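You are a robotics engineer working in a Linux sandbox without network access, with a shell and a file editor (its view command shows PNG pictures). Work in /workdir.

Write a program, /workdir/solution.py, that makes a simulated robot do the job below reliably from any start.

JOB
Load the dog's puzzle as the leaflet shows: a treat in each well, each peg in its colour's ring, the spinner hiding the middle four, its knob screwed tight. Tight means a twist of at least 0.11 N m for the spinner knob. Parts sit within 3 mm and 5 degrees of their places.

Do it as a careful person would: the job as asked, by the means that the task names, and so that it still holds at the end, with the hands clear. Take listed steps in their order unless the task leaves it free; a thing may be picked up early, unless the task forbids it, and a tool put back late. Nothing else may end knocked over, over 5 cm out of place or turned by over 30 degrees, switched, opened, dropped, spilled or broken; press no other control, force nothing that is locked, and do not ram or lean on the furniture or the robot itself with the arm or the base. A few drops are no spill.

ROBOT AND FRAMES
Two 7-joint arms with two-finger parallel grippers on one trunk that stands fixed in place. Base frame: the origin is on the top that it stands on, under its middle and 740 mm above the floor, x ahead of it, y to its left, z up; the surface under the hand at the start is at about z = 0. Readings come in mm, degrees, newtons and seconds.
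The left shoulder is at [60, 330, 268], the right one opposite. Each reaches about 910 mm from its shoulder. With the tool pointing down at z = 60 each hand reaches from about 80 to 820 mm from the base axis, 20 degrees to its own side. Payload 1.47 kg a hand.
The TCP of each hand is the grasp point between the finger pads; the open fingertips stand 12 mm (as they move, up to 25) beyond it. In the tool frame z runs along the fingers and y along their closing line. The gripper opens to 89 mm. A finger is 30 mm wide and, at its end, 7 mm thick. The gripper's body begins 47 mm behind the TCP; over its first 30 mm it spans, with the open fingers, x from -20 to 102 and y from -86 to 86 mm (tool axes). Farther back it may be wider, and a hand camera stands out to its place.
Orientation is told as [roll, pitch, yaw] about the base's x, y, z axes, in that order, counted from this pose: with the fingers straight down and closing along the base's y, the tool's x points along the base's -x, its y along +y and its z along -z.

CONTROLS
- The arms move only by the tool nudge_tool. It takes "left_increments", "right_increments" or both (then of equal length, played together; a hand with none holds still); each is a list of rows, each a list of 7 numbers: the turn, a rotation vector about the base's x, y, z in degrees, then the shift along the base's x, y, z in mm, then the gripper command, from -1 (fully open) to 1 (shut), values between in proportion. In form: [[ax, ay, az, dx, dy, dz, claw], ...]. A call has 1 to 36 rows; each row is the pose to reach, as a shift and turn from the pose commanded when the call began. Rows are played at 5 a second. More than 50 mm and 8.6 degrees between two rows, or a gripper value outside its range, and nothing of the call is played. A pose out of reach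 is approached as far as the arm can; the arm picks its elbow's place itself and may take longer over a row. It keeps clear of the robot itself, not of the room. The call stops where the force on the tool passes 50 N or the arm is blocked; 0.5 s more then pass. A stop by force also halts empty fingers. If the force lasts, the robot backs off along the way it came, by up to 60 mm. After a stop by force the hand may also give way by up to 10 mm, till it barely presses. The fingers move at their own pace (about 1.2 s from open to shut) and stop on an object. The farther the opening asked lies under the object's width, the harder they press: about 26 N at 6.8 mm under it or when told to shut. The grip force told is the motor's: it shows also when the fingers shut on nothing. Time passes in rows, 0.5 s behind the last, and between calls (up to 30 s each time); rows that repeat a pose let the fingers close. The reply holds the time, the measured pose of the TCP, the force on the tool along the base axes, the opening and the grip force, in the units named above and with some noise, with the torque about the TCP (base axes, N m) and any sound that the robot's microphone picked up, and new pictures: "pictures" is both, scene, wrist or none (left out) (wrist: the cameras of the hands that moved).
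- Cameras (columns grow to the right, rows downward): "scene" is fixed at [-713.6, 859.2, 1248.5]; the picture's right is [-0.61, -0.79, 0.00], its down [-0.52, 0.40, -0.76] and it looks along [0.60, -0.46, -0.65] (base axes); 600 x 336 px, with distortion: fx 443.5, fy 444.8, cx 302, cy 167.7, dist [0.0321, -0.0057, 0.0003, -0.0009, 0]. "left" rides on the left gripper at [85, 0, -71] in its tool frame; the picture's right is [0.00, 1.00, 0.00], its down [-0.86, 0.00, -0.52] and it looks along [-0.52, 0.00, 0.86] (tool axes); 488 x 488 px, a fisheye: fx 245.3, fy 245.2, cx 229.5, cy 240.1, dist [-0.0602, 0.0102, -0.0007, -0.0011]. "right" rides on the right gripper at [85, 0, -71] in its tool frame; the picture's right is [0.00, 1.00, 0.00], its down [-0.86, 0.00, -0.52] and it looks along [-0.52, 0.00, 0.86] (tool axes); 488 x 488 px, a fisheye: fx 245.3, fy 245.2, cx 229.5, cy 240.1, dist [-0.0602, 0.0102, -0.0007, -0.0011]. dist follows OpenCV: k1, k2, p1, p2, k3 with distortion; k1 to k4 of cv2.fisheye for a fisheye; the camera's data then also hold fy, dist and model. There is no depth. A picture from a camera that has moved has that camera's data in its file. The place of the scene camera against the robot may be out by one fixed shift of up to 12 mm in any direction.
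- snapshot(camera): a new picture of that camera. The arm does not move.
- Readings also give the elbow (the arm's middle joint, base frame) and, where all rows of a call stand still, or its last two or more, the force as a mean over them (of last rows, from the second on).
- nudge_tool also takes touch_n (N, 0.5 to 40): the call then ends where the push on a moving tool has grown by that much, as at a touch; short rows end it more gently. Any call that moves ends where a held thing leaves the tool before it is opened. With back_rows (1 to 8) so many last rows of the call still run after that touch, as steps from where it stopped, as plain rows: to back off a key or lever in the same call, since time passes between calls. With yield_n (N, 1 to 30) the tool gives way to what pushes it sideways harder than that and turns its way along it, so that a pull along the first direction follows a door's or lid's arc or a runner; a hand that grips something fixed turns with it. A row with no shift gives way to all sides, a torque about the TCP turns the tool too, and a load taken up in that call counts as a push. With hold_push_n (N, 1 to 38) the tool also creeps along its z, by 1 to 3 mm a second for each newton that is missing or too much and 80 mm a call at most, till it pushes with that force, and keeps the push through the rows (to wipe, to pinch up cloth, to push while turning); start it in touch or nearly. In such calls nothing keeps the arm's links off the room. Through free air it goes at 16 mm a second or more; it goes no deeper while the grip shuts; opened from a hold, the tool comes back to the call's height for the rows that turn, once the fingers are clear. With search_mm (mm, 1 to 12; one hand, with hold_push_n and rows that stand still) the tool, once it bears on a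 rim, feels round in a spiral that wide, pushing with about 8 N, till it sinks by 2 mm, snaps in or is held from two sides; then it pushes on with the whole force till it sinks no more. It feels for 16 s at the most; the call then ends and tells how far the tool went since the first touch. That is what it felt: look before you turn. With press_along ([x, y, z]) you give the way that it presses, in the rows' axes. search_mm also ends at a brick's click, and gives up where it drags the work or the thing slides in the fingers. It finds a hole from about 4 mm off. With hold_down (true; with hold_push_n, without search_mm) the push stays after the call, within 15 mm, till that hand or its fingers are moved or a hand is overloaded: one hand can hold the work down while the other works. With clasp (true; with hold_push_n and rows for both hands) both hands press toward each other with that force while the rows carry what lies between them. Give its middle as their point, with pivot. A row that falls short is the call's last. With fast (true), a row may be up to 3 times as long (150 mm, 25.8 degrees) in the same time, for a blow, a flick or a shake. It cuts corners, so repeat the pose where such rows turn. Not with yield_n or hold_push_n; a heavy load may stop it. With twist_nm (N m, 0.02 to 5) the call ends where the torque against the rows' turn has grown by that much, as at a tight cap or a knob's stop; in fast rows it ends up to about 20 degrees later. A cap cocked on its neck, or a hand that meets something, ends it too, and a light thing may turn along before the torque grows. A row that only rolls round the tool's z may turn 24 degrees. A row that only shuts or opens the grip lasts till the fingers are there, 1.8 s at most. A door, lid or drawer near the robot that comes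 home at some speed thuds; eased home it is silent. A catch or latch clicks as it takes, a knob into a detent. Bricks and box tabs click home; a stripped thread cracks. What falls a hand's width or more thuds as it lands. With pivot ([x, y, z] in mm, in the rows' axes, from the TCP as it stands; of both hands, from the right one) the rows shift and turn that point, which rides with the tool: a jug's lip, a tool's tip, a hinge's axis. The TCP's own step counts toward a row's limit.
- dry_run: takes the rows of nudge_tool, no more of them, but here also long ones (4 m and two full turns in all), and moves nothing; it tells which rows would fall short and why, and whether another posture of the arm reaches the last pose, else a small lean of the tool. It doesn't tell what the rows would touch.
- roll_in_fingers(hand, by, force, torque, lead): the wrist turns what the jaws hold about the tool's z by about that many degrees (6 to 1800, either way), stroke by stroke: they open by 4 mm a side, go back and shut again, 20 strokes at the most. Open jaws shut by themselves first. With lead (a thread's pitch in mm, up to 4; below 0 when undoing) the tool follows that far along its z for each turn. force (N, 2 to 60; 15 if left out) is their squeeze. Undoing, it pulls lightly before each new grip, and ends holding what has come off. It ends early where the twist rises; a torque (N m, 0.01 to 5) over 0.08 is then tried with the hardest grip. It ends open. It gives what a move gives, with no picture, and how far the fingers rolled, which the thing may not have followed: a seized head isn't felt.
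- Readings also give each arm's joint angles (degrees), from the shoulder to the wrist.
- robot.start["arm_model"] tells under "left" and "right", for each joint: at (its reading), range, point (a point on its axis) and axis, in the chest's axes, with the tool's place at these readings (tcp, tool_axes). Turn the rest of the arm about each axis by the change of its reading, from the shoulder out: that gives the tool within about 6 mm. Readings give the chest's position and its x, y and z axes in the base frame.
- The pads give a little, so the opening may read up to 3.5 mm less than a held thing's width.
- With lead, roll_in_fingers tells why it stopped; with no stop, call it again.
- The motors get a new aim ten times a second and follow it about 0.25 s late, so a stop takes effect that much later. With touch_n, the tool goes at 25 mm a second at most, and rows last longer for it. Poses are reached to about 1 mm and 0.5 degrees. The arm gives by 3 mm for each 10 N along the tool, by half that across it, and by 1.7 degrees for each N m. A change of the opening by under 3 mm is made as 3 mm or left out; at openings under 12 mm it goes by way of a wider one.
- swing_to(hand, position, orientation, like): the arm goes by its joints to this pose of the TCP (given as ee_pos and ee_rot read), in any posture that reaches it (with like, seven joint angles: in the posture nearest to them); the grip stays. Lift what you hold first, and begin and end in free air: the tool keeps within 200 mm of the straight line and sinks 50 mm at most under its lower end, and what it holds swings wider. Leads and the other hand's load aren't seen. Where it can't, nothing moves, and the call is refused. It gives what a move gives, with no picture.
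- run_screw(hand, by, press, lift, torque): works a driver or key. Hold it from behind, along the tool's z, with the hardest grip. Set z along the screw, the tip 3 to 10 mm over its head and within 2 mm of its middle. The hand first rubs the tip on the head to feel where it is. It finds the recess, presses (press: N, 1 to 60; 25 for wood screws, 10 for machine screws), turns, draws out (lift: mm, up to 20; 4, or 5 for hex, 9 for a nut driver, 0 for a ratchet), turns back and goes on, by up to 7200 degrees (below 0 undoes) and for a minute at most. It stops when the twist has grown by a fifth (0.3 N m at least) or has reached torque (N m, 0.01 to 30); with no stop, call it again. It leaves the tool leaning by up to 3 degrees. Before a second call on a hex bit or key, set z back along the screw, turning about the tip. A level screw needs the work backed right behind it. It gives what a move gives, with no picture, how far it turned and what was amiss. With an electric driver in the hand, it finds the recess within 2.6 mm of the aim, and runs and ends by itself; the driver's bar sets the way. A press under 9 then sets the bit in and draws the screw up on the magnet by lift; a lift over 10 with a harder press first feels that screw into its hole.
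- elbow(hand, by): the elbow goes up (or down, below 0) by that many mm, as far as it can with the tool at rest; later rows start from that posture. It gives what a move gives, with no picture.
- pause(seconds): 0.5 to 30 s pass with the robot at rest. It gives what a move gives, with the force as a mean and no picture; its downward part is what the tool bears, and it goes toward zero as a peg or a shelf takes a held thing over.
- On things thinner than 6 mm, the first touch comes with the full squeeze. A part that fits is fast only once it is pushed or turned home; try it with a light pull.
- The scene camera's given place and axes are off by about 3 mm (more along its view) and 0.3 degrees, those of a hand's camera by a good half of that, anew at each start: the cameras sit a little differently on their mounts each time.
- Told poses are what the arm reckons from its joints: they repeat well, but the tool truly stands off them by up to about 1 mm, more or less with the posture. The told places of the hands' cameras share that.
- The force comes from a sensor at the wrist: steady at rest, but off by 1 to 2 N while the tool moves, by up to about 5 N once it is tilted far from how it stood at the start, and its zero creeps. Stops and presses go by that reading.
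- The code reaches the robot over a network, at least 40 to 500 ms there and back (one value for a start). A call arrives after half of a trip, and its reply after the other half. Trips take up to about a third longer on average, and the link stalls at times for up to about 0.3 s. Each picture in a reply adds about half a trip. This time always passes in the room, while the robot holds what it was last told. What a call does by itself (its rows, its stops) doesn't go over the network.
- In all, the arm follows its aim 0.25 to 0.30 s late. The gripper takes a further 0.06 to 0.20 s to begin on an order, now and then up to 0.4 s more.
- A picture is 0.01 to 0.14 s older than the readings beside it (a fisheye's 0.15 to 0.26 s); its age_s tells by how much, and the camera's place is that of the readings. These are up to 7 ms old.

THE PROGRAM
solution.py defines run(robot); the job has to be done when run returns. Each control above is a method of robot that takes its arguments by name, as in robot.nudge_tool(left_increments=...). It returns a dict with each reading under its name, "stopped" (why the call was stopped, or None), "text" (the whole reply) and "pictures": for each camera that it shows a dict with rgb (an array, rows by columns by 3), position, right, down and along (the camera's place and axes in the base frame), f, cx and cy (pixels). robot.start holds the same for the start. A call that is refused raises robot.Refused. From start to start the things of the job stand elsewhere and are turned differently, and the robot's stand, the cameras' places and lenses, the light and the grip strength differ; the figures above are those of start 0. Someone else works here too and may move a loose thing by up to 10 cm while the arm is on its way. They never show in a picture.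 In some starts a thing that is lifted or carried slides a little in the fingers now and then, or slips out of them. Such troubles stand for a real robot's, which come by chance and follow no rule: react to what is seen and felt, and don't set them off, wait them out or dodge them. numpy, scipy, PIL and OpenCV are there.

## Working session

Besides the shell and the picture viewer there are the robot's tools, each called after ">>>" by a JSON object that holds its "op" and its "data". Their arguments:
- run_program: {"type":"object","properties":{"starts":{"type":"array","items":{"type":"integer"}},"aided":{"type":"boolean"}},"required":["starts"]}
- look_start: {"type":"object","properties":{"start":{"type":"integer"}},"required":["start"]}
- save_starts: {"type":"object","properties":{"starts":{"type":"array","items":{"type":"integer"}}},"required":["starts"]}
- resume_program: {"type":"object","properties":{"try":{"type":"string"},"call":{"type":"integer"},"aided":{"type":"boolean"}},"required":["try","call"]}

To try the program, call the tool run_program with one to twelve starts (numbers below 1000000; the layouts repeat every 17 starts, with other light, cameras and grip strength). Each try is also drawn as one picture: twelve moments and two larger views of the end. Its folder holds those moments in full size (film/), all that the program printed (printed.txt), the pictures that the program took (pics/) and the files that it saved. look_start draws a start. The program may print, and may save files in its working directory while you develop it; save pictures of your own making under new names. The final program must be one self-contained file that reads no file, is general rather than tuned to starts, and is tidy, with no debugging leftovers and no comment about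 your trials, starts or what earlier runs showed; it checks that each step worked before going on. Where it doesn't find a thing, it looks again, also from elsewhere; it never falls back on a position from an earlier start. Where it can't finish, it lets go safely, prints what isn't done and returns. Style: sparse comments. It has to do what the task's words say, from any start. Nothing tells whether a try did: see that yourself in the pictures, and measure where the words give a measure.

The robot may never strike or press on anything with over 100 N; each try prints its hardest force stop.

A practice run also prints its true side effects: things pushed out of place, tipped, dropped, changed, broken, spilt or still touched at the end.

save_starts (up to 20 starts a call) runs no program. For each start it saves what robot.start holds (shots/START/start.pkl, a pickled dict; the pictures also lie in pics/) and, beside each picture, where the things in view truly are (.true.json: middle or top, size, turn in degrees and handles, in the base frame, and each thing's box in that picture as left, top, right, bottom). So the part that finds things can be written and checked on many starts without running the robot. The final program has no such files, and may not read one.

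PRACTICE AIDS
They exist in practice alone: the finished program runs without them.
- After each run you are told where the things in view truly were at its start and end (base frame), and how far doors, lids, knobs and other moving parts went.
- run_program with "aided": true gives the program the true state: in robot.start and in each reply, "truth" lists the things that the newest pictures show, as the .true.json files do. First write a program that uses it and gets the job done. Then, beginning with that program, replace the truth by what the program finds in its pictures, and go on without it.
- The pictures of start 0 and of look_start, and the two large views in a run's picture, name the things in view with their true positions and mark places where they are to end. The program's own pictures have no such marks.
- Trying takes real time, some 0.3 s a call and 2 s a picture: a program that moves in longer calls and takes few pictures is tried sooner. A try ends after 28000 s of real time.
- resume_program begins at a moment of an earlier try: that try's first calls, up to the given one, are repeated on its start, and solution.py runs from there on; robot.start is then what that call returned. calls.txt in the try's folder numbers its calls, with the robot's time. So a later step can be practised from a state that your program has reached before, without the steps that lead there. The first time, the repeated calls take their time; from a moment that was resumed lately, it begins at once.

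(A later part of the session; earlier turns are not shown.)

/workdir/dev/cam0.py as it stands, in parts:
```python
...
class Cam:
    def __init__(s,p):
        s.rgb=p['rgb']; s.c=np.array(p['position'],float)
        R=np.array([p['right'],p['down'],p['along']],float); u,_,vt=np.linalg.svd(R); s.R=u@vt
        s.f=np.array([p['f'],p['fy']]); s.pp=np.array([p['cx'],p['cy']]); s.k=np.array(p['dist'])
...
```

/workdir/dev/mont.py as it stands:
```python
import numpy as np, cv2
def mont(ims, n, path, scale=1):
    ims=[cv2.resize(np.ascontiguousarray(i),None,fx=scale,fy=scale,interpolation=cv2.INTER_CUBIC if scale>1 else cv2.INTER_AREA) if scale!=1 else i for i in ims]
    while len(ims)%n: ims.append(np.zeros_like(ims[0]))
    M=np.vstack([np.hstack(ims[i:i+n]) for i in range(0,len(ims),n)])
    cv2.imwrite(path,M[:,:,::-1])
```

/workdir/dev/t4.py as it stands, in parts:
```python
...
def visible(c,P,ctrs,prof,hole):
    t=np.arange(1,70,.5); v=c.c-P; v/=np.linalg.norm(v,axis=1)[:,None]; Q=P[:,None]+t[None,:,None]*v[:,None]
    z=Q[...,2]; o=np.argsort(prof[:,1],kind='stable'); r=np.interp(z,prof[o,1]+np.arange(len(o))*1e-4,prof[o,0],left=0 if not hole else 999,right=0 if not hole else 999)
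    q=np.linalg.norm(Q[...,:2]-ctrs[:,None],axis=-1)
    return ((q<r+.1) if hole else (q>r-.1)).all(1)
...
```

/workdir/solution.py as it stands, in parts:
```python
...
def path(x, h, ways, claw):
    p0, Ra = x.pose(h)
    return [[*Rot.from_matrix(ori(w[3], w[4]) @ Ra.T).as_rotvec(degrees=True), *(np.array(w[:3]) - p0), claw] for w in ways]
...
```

```bash
cd /workdir; mkdir -p src; cat > src/a_vision.py <<'EOF'
"""Loads the dog puzzle in the leaflet's order: middle treats, spinner, knob, corner treats, pegs."""
import itertools

import cv2
import numpy as np
from scipy.spatial.transform import Rotation

# Lengths are in mm and angles in degrees. A pose is a 4 x 4 matrix; a part's origin is the middle of its foot.
BOARD_HALF = np.array([155.0, 95.0])
BOARD_TOP, LEDGE, PIT_FLOOR, POST_SHOULDER, POST_TOP = 36.0, 26.0, 7.0, 65.0, 77.0
TRAY_FLOOR = 4.0
SIGNS = np.array([(1, 1), (-1, 1), (-1, -1), (1, -1)])
MIDDLE_WELLS = SIGNS * 32.9
CORNER_WELLS = SIGNS * np.array([113.0, 52.0])
COLOURS = ('blue', 'green', 'yellow', 'red')
TABLE_RGB = np.array([112.0, 118.0, 126.0])
TOOL_DOWN = np.diag([-1.0, 1.0, -1.0])


def turn(axes, angles):
    return Rotation.from_euler(axes, angles, degrees=True).as_matrix()


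def pose_of(position, rotation=np.eye(3)):
    pose = np.eye(4)
    pose[:3, :3], pose[:3, 3] = rotation, position
    return pose


def upright(xy, z, yaw=0.0):
    return pose_of([xy[0], xy[1], z], turn('z', yaw))


def apply(pose, points):
    return np.asarray(points, float) @ pose[:3, :3].T + pose[:3, 3]


def yaw_of(pose):
    return np.degrees(np.arctan2(pose[1, 0], pose[0, 0]))


def lean_of(pose):
    return np.degrees(np.arccos(np.clip(pose[2, 2], -1, 1)))


def heading(angle):
    return np.stack([np.cos(np.radians(angle)), np.sin(np.radians(angle))], -1)


def wrap(angle, period=360.0):
    return (angle + period / 2) % period - period / 2


def apart(a, b):
    return float(np.hypot(a[0] - b[0], a[1] - b[1]))


def circle(radius, z, centre=(0, 0), n=48):
    return np.c_[centre + radius * heading(np.arange(n) * 360 / n), np.full(n, float(z))]


def lathe(profile, centre=(0, 0), n=48):
    return np.vstack([circle(r, z, centre, n) for r, z in profile])


def fingertip(opening):
    """How far the fingertips stand beyond the TCP; they swing on links."""
    return np.sqrt(55.0 ** 2 - (opening / 2 - 9.0) ** 2) - 30.0


class View:
    """A white-balanced picture of a hand camera, with colour masks."""

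    def __init__(self, picture, mount, tool, opening):
        u, _, vt = np.linalg.svd(np.array([picture['right'], picture['down'], picture['along']], float))
        self.axes, self.told_eye = u @ vt, np.array(picture['position'], float)
        self.focal = np.array([picture['f'], picture['fy']])
        self.middle = np.array([picture['cx'], picture['cy']])
        self.dist = np.array(picture['dist'], float)
        self.tool, self.opening = tool, opening
        self.set_mount(mount)
        rgb = cv2.GaussianBlur(picture['rgb'].astype(np.float32), (0, 0), 0.7)
        self.clear = self._clear_of_gripper(rgb.shape[:2])
        self.rgb = rgb * (TABLE_RGB / self._table_colour(rgb)).astype(np.float32)
        self.hue, self.sat, self.val = cv2.split(cv2.cvtColor(self.rgb, cv2.COLOR_RGB2HSV))
        self.hue = wrap(self.hue - 150) + 150
        self.masks = {}

    def set_mount(self, mount):
        self.eye = self.told_eye + mount[:3] @ self.axes
        self.frame = Rotation.from_rotvec(mount[3:], degrees=True).as_matrix().T @ self.axes

    def _bend(self, angle):
        a2, k = angle * angle, self.dist
        return angle * (1 + a2 * (k[0] + a2 * (k[1] + a2 * (k[2] + a2 * k[3]))))

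    def project(self, points):
        q = (np.asarray(points, float) - self.eye) @ self.frame.T
        r = np.hypot(q[..., 0], q[..., 1]) + 1e-9
        return q[..., :2] * (self._bend(np.minimum(np.arctan2(r, q[..., 2]), 1.4)) / r)[..., None] * self.focal + self.middle

    def on_level(self, pixel, z):
        q = (np.asarray(pixel, float) - self.middle) / self.focal
        r = np.linalg.norm(q) + 1e-9
        angles = np.linspace(0, 1.4, 400)
        angle = np.interp(r, self._bend(angles), angles)
        ray = np.r_[q / r * np.sin(angle), np.cos(angle)] @ self.frame
        return self.eye + ray * (z - self.eye[2]) / min(ray[2], -1e-3)

    def _clear_of_gripper(self, size):
        rows, cols = np.indices(size)
        radius = np.minimum(np.hypot(cols - size[1] / 2, rows - size[0] / 2), 999)
        clear = ((radius < 236) & (rows > 2) & (rows < self.middle[1] + 128)).astype(np.uint8)
        inner, tip = self.opening / 2 - 1.0, fingertip(self.opening)
        for side in (-1, 1):
            for block in ([(17, inner, inner + 11, tip + 2), (17, inner, inner + 18, tip - 40)],
                          [(19, inner + 4, inner + 26, tip - 28), (20, inner, inner + 46, -47)]):
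                corners = [(sx * x, side * y, z) for x, y0, y1, z in block for y in (y0, y1) for sx in (-1, 1)]
                hull = cv2.convexHull(self.project(apply(self.tool, corners)).round().astype(np.int32))
                cv2.fillConvexPoly(clear, hull, 0)
        return clear.astype(np.float32)

    def _table_colour(self, rgb):
        x, y = np.meshgrid(np.arange(90, 540, 8.0), np.arange(-450, 450, 8.0) + self.eye[1] * 0.7)
        pixels = self.project(np.stack([x, y, 0 * x], -1))
        colours = self.sample(rgb, pixels)[self.sample(self.clear, pixels) > 0.99]
        red, green, blue = colours.T
        grey = colours[(red < 1.18 * blue) & (red > 0.62 * blue) & (abs(2 * green - red - blue) < 0.2 * green) & (green > 45)]
        if len(grey) < 20:
            return TABLE_RGB
        return np.median(grey[grey[:, 1] <= np.percentile(grey[:, 1], 85)], 0)

    @staticmethod
    def sample(image, pixels):
        grid = pixels.astype(np.float32).reshape(-1, pixels.shape[-2], 2)
        values = cv2.remap(image, grid[..., 0], grid[..., 1], cv2.INTER_LINEAR, borderValue=0)
        return values.reshape(pixels.shape[:-1] + image.shape[2:])

    def mask(self, name):
        if name not in self.masks:
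            self.masks[name] = self._classify(name).astype(np.float32)
        return self.masks[name]

    def _classify(self, name):
        def band(hue, sat, val=(35, 999)):
            return np.logical_and.reduce([(c > lo) & (c < hi) for c, (lo, hi) in
                                          ((self.hue, hue), (self.sat, sat), (self.val, val))])
        if name == 'wood':
            woody = band((24, 38), (0.28, 0.59), (100, 999))
            return woody & (self.val > 0.72 * (np.percentile(self.val[woody], 65) if woody.any() else 0))
        if name == 'dark':
            ground = cv2.resize(self.val, None, fx=0.25, fy=0.25, interpolation=cv2.INTER_AREA)
            ground = cv2.blur(cv2.morphologyEx(np.minimum(ground, 135), cv2.MORPH_CLOSE, np.ones((25, 25))), (5, 5))
            ground = cv2.resize(ground, self.val.shape[::-1])
            return (self.val < 0.7 * ground) & (self.sat < 0.34) | (self.val < 32)
        return band(*{'red': ((-20, 15), (0.4, 2)), 'orange': ((12, 28), (0.58, 2)), 'yellow': ((36.5, 60), (0.5, 2)),
                      'green': ((75, 160), (0.24, 2)), 'blue': ((195, 235), (0.38, 2)),
                      'filling': ((-20, 20), (0.27, 0.75), (30, 175)), 'biscuit': ((-20, 44), (0.33, 2), (25, 999)),
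                      'crust': ((23, 44), (0.4, 2), (50, 999)), 'plain': ((-99, 999), (-1, 0.3), (60, 999))}[name])

    def share(self, name, points):
        """The share of the visible points that has this colour, and the share that is visible."""
        pixels = self.project(points)
        seen = self.sample(self.clear, pixels) > 0.99
        return (float(self.sample(self.mask(name), pixels)[seen].mean()) if seen.any() else 0.0), float(seen.mean())

    def blobs(self, name, least=12):
        mask = cv2.morphologyEx((self.mask(name) * self.clear).astype(np.uint8), cv2.MORPH_OPEN, np.ones((2, 2)))
        n, labels, stats, centres = cv2.connectedComponentsWithStats(mask, connectivity=4)
        return [(centres[i], labels == i) for i in range(1, n) if stats[i, cv2.CC_STAT_AREA] >= least]

    def cover(self, things, grow=0):
        """The pixels that these (shape, pose) pairs take up."""
        mask = np.zeros(self.clear.shape, np.uint8)
        for shape, pose in things:
            for lump in shape.lumps:
                hull = cv2.convexHull((self.project(apply(pose, lump)) * 16).round().astype(np.int32))
                cv2.fillConvexPoly(mask, hull, 1, shift=4)
        return cv2.dilate(mask, np.ones((2 * grow + 1,) * 2, np.uint8)) if grow else mask


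class Shape:
    """Convex lumps whose outline has one colour, and flat marks: (points, colour, whether it lies inside)."""

    def __init__(self, lumps=(), colour=None, marks=()):
        self.lumps, self.colour, self.marks = lumps, colour, marks

    def contours(self, view, pose):
        """Yields model points on visible edges, with their outward normals in the picture."""
        pixels = [view.project(apply(pose, lump)).astype(np.float32) for lump in self.lumps]
        orders = [cv2.convexHull(p, returnPoints=False).ravel() for p in pixels]
        for i, (lump, order) in enumerate(zip(self.lumps, orders)):
            loop = self._even(view, pose, lump[order])
            at, normals = self._normals(view, pose, loop)
            free = np.ones(len(loop), bool)
            for j in set(range(len(orders))) - {i}:
                hull = pixels[j][orders[j]]
                free &= [cv2.pointPolygonTest(hull, (float(x), float(y)), False) < 0 for x, y in at + 1.5 * normals]
            yield loop[free], normals[free], self.colour, True
        for loop, colour, inside in self.marks:
            yield loop, self._normals(view, pose, loop)[1], colour, inside

    @staticmethod
    def _even(view, pose, loop):
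        loop = np.vstack([loop, loop[:1]])
        run = np.r_[0, np.cumsum(np.linalg.norm(np.diff(view.project(apply(pose, loop)), axis=0), axis=1))]
        steps = np.linspace(0, run[-1], int(np.clip(run[-1] / 3, 16, 80)), endpoint=False)
        return np.stack([np.interp(steps, run, column) for column in loop.T], 1)

    @staticmethod
    def _normals(view, pose, loop):
        at = view.project(apply(pose, loop))
        along = np.roll(at, -1, 0) - np.roll(at, 1, 0)
        normals = np.stack([along[:, 1], -along[:, 0]], 1) / (np.linalg.norm(along, axis=1, keepdims=True) + 1e-9)
        return at, normals * np.sign(np.sum(normals * (at - at.mean(0))))


def board_shape(middle_open):
    corners = SIGNS * BOARD_HALF
    outline = np.vstack([np.linspace(a, b, 30, endpoint=False) for a, b in zip(corners, np.roll(corners, -1, 0))])
    marks = [(np.c_[outline, np.full(len(outline), BOARD_TOP)], 'wood', True)]
    marks += [(circle(31.75, BOARD_TOP, c, 60), 'wood', False) for c in CORNER_WELLS]
    marks += [(circle(22.25, BOARD_TOP, c), 'wood', False) for c in MIDDLE_WELLS if middle_open]
    return Shape(marks=marks)


PEG_LUMPS = [lathe([(22, 0), (22.8, 1.2), (22.8, 15), (20, 18)]), lathe([(10.5, 18), (10.5, 34)]),
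             lathe([(10.5, 32), (14.8, 36), (14.8, 47), (11, 51)])]
SHAPES = {colour: Shape(PEG_LUMPS, colour) for colour in COLOURS}
SHAPES['treat'] = Shape([lathe([(11, 0), (13, 2), (13, 13.5), (11, 16)])], 'biscuit',
                        [(circle(7.1, 16, n=32), 'filling', True)])
SHAPES['spinner'] = Shape([lathe([(26, 0), (26, 6)], c) for c in MIDDLE_WELLS] +
                          [lathe([(28, 0), (28, 6.5)]), lathe([(15.8, 6), (15.8, 26.5), (14.5, 27.5)])], 'orange')
SHAPES['knob'] = Shape([lathe([(14, 0), (14, 18), (13.5, 19)])] +
                       [lathe([(4.5, 0.5), (4.5, 14), (2, 17)], 11.6 * heading(45 * k), 16) for k in range(8)], 'dark')
POST = Shape([lathe([(6, BOARD_TOP), (6, POST_SHOULDER), (4, POST_TOP)], n=12)])


def find_edges(view, shape, pose, reach, hidden):
    """Model points, the edge pixel found near each, its normal, and how many points were in sight."""
    steps = np.arange(-reach - 2.5, reach + 2.6, 0.5)
    found, sought = [(np.zeros((0, 3)), np.zeros((0, 2)), np.zeros((0, 2)))], 0
    for points, normals, colour, inside in shape.contours(view, pose):
        if not len(points):
            continue
        at = view.project(apply(pose, points))
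        line = at[:, None] + steps[None, :, None] * normals[:, None]
        rgb, mask = view.sample(view.rgb, line), view.sample(view.mask(colour), line)
        clear = view.sample(view.clear * (1 - hidden), line) > 0.99
        slope = np.linalg.norm(rgb[:, 6:-4] - rgb[:, 4:-6], axis=-1)
        slope = cv2.GaussianBlur(slope, (5, 1), 1.0)
        near, far = (mask[:, :-10], mask[:, 10:]) if inside else (mask[:, 10:], mask[:, :-10])
        score = slope * (0.05 + near) * (1.2 - far) * (clear[:, :-10] & clear[:, 10:])
        rows, best = np.arange(len(at)), score.argmax(1)
        good = score[rows, best] > 2.0
        for _ in range(3):
            best = np.clip(best, 1, slope.shape[1] - 2)
            best = best + np.stack([slope[rows, best + d] for d in (-1, 0, 1)]).argmax(0) - 1
        good &= (best > 0) & (best < slope.shape[1] - 1)
        best = np.clip(best, 1, slope.shape[1] - 2)
        a, b, c = (slope[rows, best + d] for d in (-1, 0, 1))
        shift = steps[best + 5] + 0.5 * np.clip((a - c) / (2 * np.minimum(a - 2 * b + c, -1e-6)), -1, 1)
        sight = clear[:, len(steps) // 2 - 5] & clear[:, len(steps) // 2 + 5]
        good &= sight
        sought += int(sight.sum())
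        found.append((points[good], (at + shift[:, None] * normals)[good], normals[good]))
    return *(np.vstack(part) for part in zip(*found)), sought


def edge_misses(view, pose, edges):
    return np.sum((view.project(apply(pose, edges[0])) - edges[1]) * edges[2], axis=1)


def solve(misses, x, spread, scale, weights=1.0):
    """Robust least squares; each unknown is drawn toward zero according to its spread."""
    for _ in range(4):
        r = misses(x)
        jacobian = np.stack([(misses(x + 1e-3 * e) - r) / 1e-3 for e in np.eye(len(x))], 1)
        weighted = jacobian.T * (weights / (1 + (r / scale) ** 2))
        x = x - np.linalg.solve(weighted @ jacobian + np.diag(spread ** -2.0), weighted @ r + x / spread ** 2)
    return x


def moved(pose, step, frame=np.eye(3), pivot=(0, 0, 0)):
    """The pose shifted by step[:3] and turned by step[3:] about its own point pivot, in the axes of frame."""
    centre = apply(pose, pivot)
    rotation = Rotation.from_rotvec(frame @ step[3:], degrees=True).as_matrix()
    return pose_of(centre - rotation @ centre + frame @ step[:3], rotation) @ pose


def fit(shape, pose, views, spread, reaches=(8, 5, 3, 2), others=(), frame=np.eye(3), pivot=(0, 0, 0), focus=None):
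    """Draws a shape onto the pictures' edges. Gives its pose and the share of its visible outline that matched."""
    spread, step = np.maximum(np.array(spread, float), 1e-3), np.zeros(6)
    hidden = [view.cover(others, 3) for view in views]
    for reach in reaches:
        edges = [find_edges(v, shape, moved(pose, step, frame, pivot), reach, h) for v, h in zip(views, hidden)]
        points = np.vstack([e[0] for e in edges])
        if len(points) < 10:
            return pose, 0.0

        def misses(x):
            at = moved(pose, x, frame, pivot)
            return np.concatenate([edge_misses(v, at, e) for v, e in zip(views, edges)])
        weights = 1.0 if focus is None else 0.1 + 1 / (1 + (np.linalg.norm(points[:, :2] - focus, axis=1) / 70) ** 4)
        step = solve(misses, step, spread, 0.3 * reach, weights)
    return moved(pose, step, frame, pivot), float(np.sum(abs(misses(step)) < 1.2) / max(sum(e[3] for e in edges), 25))


def spot_board(view, middle_open, others=()):
    """Finds the board anywhere in a picture, from pairs of its coloured rings. Gives its pose or None."""
    cell = 3.0
    x, y = np.meshgrid(np.arange(0, 720, cell), np.arange(-650, 650, cell))
    pixels = view.project(np.stack([x, y, np.full(x.shape, BOARD_TOP)], -1))
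    radius = np.hypot(*np.meshgrid(*[np.arange(-14, 15) * cell] * 2))
    band, rim = ((abs(radius - r) < w).astype(np.float32) for r, w in ((28.5, 2.5), (37.5, 3)))
    wood = cv2.filter2D(view.sample(view.mask('wood') * view.clear, pixels), -1, rim / rim.sum())
    rings = []
    for colour in COLOURS:
        score = cv2.filter2D(view.sample(view.mask(colour) * view.clear, pixels), -1, band / band.sum()) * wood
        best = np.unravel_index(score.argmax(), score.shape)
        if score[best] > 0.1:
            rings.append(np.array([x[best], y[best]]))
    face = np.array([(a, b, BOARD_TOP) for a in range(-140, 141, 20) for b in (-88, -70, 0, 70, 88) if abs(a) < 80 or abs(b) != 70])
    guesses = []
    for (a, b), (p, q) in itertools.product(itertools.combinations(rings, 2), itertools.permutations(CORNER_WELLS, 2)):
        if abs(apart(a, b) - apart(p, q)) < 10 and p[0] > 0:
            yaw = np.degrees(np.arctan2(*(b - a)[::-1]) - np.arctan2(*(q - p)[::-1]))
            pose = upright((a + b) / 2 - turn('z', yaw)[:2, :2] @ (p + q) / 2, 0, yaw)
            guesses.append((np.prod(view.share('wood', apply(pose, face))), pose))
    for _, pose in sorted(guesses, key=lambda guess: -guess[0])[:2]:
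        pose, match = fit(board_shape(middle_open), pose, [view], (20, 20, 1, 0, 0, 10), others=others)
        if match > 0.55:
            return upright(pose[:2, 3], 0, yaw_of(pose))
    return None


def ring_colours(views, board):
    """The colour of the ring round each corner well."""
    shares = np.array([[sum(np.prod(v.share(colour, apply(board, circle(28.5, BOARD_TOP, well)))) for v in views)
                        for colour in COLOURS] for well in CORNER_WELLS])
    order = max(itertools.permutations(range(4)), key=lambda order: shares[range(4), order].sum())
    return [COLOURS[i] for i in order]


def calibrate(views, board, middle_open):
    """How the camera truly sits on its hand, from views of the board at different turns."""
    shape, nothing = board_shape(middle_open), np.zeros(views[0].clear.shape)
    spread = np.r_[2, 2, 2, 0.3, 0.3, 0.3, 9, 9, 3, np.full(3 * len(views), 0.04)]

    def poses(x):
        for view, slack in zip(views, x[9:].reshape(-1, 3)):
            view.set_mount(x[:6])
            yield view, moved(board, np.r_[slack + [x[6], x[7], 0], 0, 0, x[8]])
    x = np.zeros(len(spread))
    for reach in (10, 6, 3, 2):
        edges = [find_edges(view, shape, pose, reach, nothing) for view, pose in poses(x)]
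        x = solve(lambda y: np.concatenate([edge_misses(*vp, e) for vp, e in zip(poses(y), edges)]), x, spread, 0.3 * reach)
    misses = [abs(edge_misses(*vp, e)) < 1 for vp, e in zip(poses(x), edges)]
    return x[:6], min(m.sum() / max(e[3], 50) for m, e in zip(misses, edges))


def on_board(board, xy, margin=0.0):
    return bool(np.all(abs(apply(np.linalg.inv(board), [xy[0], xy[1], 0])[:2]) < BOARD_HALF + margin))


def in_workspace(xy):
    return 30 < xy[0] < 700 and abs(xy[1]) < 760


def spot_treats(view, floor):
    """Poses of the treats that lie flat at about this height."""
    found = []
    for centre, blob in view.blobs('filling'):
        xy = view.on_level(centre, floor + 16)[:2]
        size = cv2.contourArea(view.project(circle(7.1, floor + 16, xy)).astype(np.float32))
        if in_workspace(xy) and 0.45 < blob.sum() / max(size, 1) < 1.7 and \
                view.share('crust', circle(10, floor + 16, xy))[0] > 0.6:
            pose, match = fit(SHAPES['treat'], upright(xy, floor), [view], (5, 5, 0, 0, 0, 0), (3, 2))
            if match > 0.55:
                found.append(pose)
    return found


def spot_part(view, kind):
    """Candidates (match, pose) for a peg, the knob or the spinner standing on the table."""
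    shape, found = SHAPES[kind], []
    top = max(lump[:, 2].max() for lump in shape.lumps)
    period = {'spinner': 90, 'knob': 45}.get(kind)
    for centre, blob in view.blobs(shape.colour, 40):
        xy = view.on_level(centre, 7 if kind == 'spinner' else 0.42 * top)[:2]
        if not in_workspace(xy) or not 0.55 < blob.sum() / max(np.sum(view.cover([(shape, upright(xy, 0))]) * view.clear), 1) < 1.6:
            continue

        def overlap(pose):
            cover = view.cover([(shape, pose)]) * view.clear > 0
            return np.sum(cover & blob) / np.sum(cover | blob)
        pose = max((upright(xy, 0, yaw) for yaw in (np.arange(0, period, period / 9) if period else [0])), key=overlap)
        pose, match = fit(shape, pose, [view], (15, 15, 0, 0, 0, 20 if period else 0))
        around = cv2.dilate(view.cover([(shape, pose)], 3), np.ones((9, 9))) - view.cover([(shape, pose)], 3)
        plain = np.sum(around * view.clear * view.mask('plain') * (view.hue > 100)) / max(np.sum(around * view.clear), 1)
        if match > 0.55 and overlap(pose) > 0.7:
            found.append((match * overlap(pose), pose, plain))
    return found
EOF
cat > dev/util.py <<'EOF'
import sys,json,pickle,time,glob,os
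sys.path.insert(0,'/workdir/dev')
from mont import mont
import numpy as np, cv2
np.set_printoptions(precision=2,suppress=True,linewidth=170)
def overlay(V, view, things, box=None, scale=2, mask=True):
    im=np.clip(view.rgb,0,255).astype(np.uint8)
    if mask: im=np.where(view.clear[...,None]>0,im,(im*0.6+[60,0,60]).astype(np.uint8))
    im=cv2.resize(im,None,fx=scale,fy=scale,interpolation=cv2.INTER_CUBIC)
    for shape,pose in things:
        for pts,n,c,i in shape.contours(view,pose):
            for q in view.project(V.apply(pose,pts)): cv2.circle(im,tuple(np.round((q+.5)*scale-.5).astype(int)),0 if scale<3 else 1,(0,255,255),-1)
    if box: im=im[int(box[1]*scale):int(box[3]*scale),int(box[0]*scale):int(box[2]*scale)]
    return im
EOF
cat > dev/t6.py <<'EOF'
from util import *
sys.path.insert(0,'src'); import a_vision as V
for s in range(17):
    D=pickle.load(open(f'shots/{s}/start.pkl','rb'))
    for h in('left','right'):
        t0=time.time()
        v=V.View(D['pictures'][h],np.zeros(6),V.pose_of(D[h+'_ee_pos'],V.turn('xyz',D[h+'_ee_rot'])@V.TOOL_DOWN),D[h+'_opening'])
        T=json.load(open(f'shots/{s}/pics/000_{h}.true.json'))['things']
        def err(p,name): return min(V.apart(p[:2,3],t['centre']) for t in T if name in t['name'])
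        b=V.spot_board(v,True); out=f'{s}{h[0]} B '+('-' if b is None else f"{err(b,'board'):.0f} "+''.join(c[0] for c in V.ring_colours([v],b)))
        tr=[err(p,'dog treat') for p in V.spot_treats(v,4)]; out+=f' T{len(tr)} {max(tr+[0]):.0f}'
        for k in V.COLOURS+('knob','spinner'):
            out+=f' {k[0]}:'+','.join(f"{err(p,dict(knob='knob',spinner='clover').get(k,'peg')):.0f}/{m:.2f}" for m,p,pl in V.spot_part(v,k))
        print(out,f'{time.time()-t0:.1f}s')
EOF
python3 dev/t6.py
```

```text
0l B - T8 2 b: g:6/0.73 y: r: k: s:0/0.81 0.2s
0r B 4 yrgb T0 0 b:7/0.41 g:5/0.49 y:3/0.62 r:3/0.83 k: s:6/0.52 0.2s
1l B 3 gbyr T2 2 b:6/0.76 g:7/0.65 y:9/0.61 r: k:8/0.59 s:3/0.86 0.2s
1r B 0 yrgb T0 0 b:2/0.61 g:2/0.66 y:1/0.74 r:6/0.42 k:1/0.64 s:7/0.73 0.2s
2l B 2 ygrb T1 3 b:2/0.71 g:2/0.79 y: r:1/0.74 k: s:2/0.92 0.3s
2r B 3 yrgb T0 0 b:5/0.53 g:1/0.70 y:3/0.69 r:1/0.83 k:2/0.57 s:2/0.79 0.3s
3l B 1 ygrb T3 2 b: g: y:2/0.76 r:2/0.79 k: s:3/0.85 0.2s
3r B 2 yrgb T0 0 b:4/0.49 g:1/0.82 y: r:1/0.59 k:1/0.63 s:6/0.67 0.2s
4l B 1 yrgb T6 2 b: g: y: r: k: s:1/0.82 0.1s
4r B 4 gbyr T0 0 b:5/0.63 g:7/0.54 y:4/0.89 r:5/0.84 k:6/0.64 s:10/0.75 0.2s
5l B 2 gbyr T1 3 b: g:1/0.78 y: r: k:0/0.73,745/0.42 s:3/0.87 0.2s
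5r B 3 yrgb T0 0 b:2/0.65 g:2/0.81 y:3/0.77 r:1/0.82 k:3/0.71 s:10/0.82 0.2s
6l B 2 yrgb T4 2 b:5/0.65 g: y:8/0.65 r: k: s:2/0.91 0.2s
6r B 2 yrgb T0 0 b: g:1/0.82 y:0/0.79 r:2/0.75 k:1/0.66 s:0/0.52 0.2s
7l B 1 yrgb T3 2 b: g:1/0.60 y: r:1/0.78 k: s:2/0.87 0.2s
7r B 4 yrgb T0 0 b:2/0.67 g:4/0.72 y:10/0.41 r:4/0.84 k: s:6/0.83 0.3s
8l B 1 gbyr T4 1 b: g: y: r: k: s:2/0.93 0.2s
8r B 2 gbyr T0 0 b: g:2/0.72 y:3/0.83 r:4/0.81 k:3/0.61 s:8/0.89 0.2s
9l B 2 gbyr T2 2 b:1/0.66 g: y: r:1/0.47 k: s:2/0.88 0.2s
9r B 2 yrgb T0 0 b:1/0.68 g:3/0.83 y:1/0.69 r:1/0.83 k:0/0.63 s:7/0.83 0.3s
10l B 6 gbyr T8 6 b:6/0.68 g: y: r: k: s:5/0.85 0.3s
10r B 1 yrgb T0 0 b:2/0.60 g:1/0.76 y: r: k:1/0.66 s:3/0.76 0.2s
11l B 3 yrgb T1 2 b:3/0.59 g: y: r: k: s:2/0.87 0.2s
11r B 3 gbyr T0 0 b:6/0.75 g: y:3/0.90 r:4/0.82 k: s:2/0.74 0.2s
12l B 1 gbyr T4 2 b:3/0.63 g: y: r: k: s:1/0.86 0.2s
12r B 3 yrgb T0 0 b: g: y:2/0.74 r:3/0.85 k: s:1/0.74 0.2s
13l B 2 gbyr T7 2 b:3/0.56 g:3/0.73 y: r: k:2/0.69 s:1/0.84 0.3s
13r B 3 yrgb T0 0 b:5/0.62 g:4/0.70 y: r:4/0.66 k:5/0.61 s:5/0.76 0.2s
14l B 1 yrgb T5 2 b: g: y: r: k: s:3/0.82 0.2s
14r B 0 yrgb T0 0 b: g:0/0.73 y:2/0.70 r:1/0.79 k:1/0.70 s:9/0.76 0.3s
15l B 1 yrgb T2 1 b: g:2/0.84 y: r: k: s:1/0.91 0.3s
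15r B 3 yrgb T0 0 b:3/0.64 g:4/0.75 y:4/0.82 r:5/0.84 k: s:5/0.91 0.2s
16l B 0 yrgb T1 3 b: g:4/0.71 y:1/0.70 r: k: s:1/0.88 0.2s
16r B 2 gbyr T0 0 b:4/0.76 g:2/0.71 y:1/0.62 r:3/0.81 k:3/0.60 s:10/0.84 0.3s
```

```bash
cd /workdir; cat > dev/t7.py <<'EOF'
from util import *
sys.path.insert(0,'src'); import a_vision as V
ims=[]
for s in (1,5,16):
    D=pickle.load(open(f'shots/{s}/start.pkl','rb')); h='left'
    v=V.View(D['pictures'][h],np.zeros(6),V.pose_of(D[h+'_ee_pos'],V.turn('xyz',D[h+'_ee_rot'])@V.TOOL_DOWN),D[h+'_opening'])
    im=np.clip(v.rgb,0,255).astype(np.uint8); m=np.stack([v.mask('filling'),v.mask('crust'),v.mask('dark')],-1)*255
    y0=[30,50,10][len(ims)]
    ims.append(cv2.resize(np.vstack([im[y0:y0+90,230:390],m[y0:y0+90,230:390].astype(np.uint8)]),None,fx=3,fy=3,interpolation=cv2.INTER_NEAREST))
L=pickle.load(open('runs/003_start13/log.pkl','rb'))
F=[r for n,h,r in L if n=='finger']
for i,w in ((1,71.4),(3,45.2),(5,25.8)):
    p=F[i]['pictures']['right']; ax=np.array([p['right'],p['down'],p['along']]); M=np.array([[0,1,0],[-.8555,0,-.5177],[-.5177,0,.8555]])
    R=ax.T@M; tool=V.pose_of(np.array(p['position'])-R@[84.6,0,-71],R)
    v=V.View(p,np.array([1.36,.3,0,.1,.36,0]),tool,w)
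    im=np.clip(255*(v.rgb/255)**.5,0,255).astype(np.uint8); e=cv2.Canny((v.clear*255).astype(np.uint8),50,100); im=cv2.resize(im,None,fx=2,fy=2); im[cv2.resize(e,None,fx=2,fy=2)>128]=(255,0,255)
    ims.append(im[300:840,220:700])
mont(ims,3,'dev/a.png')
EOF
python3 dev/t7.py
```

```text
(no output)
```

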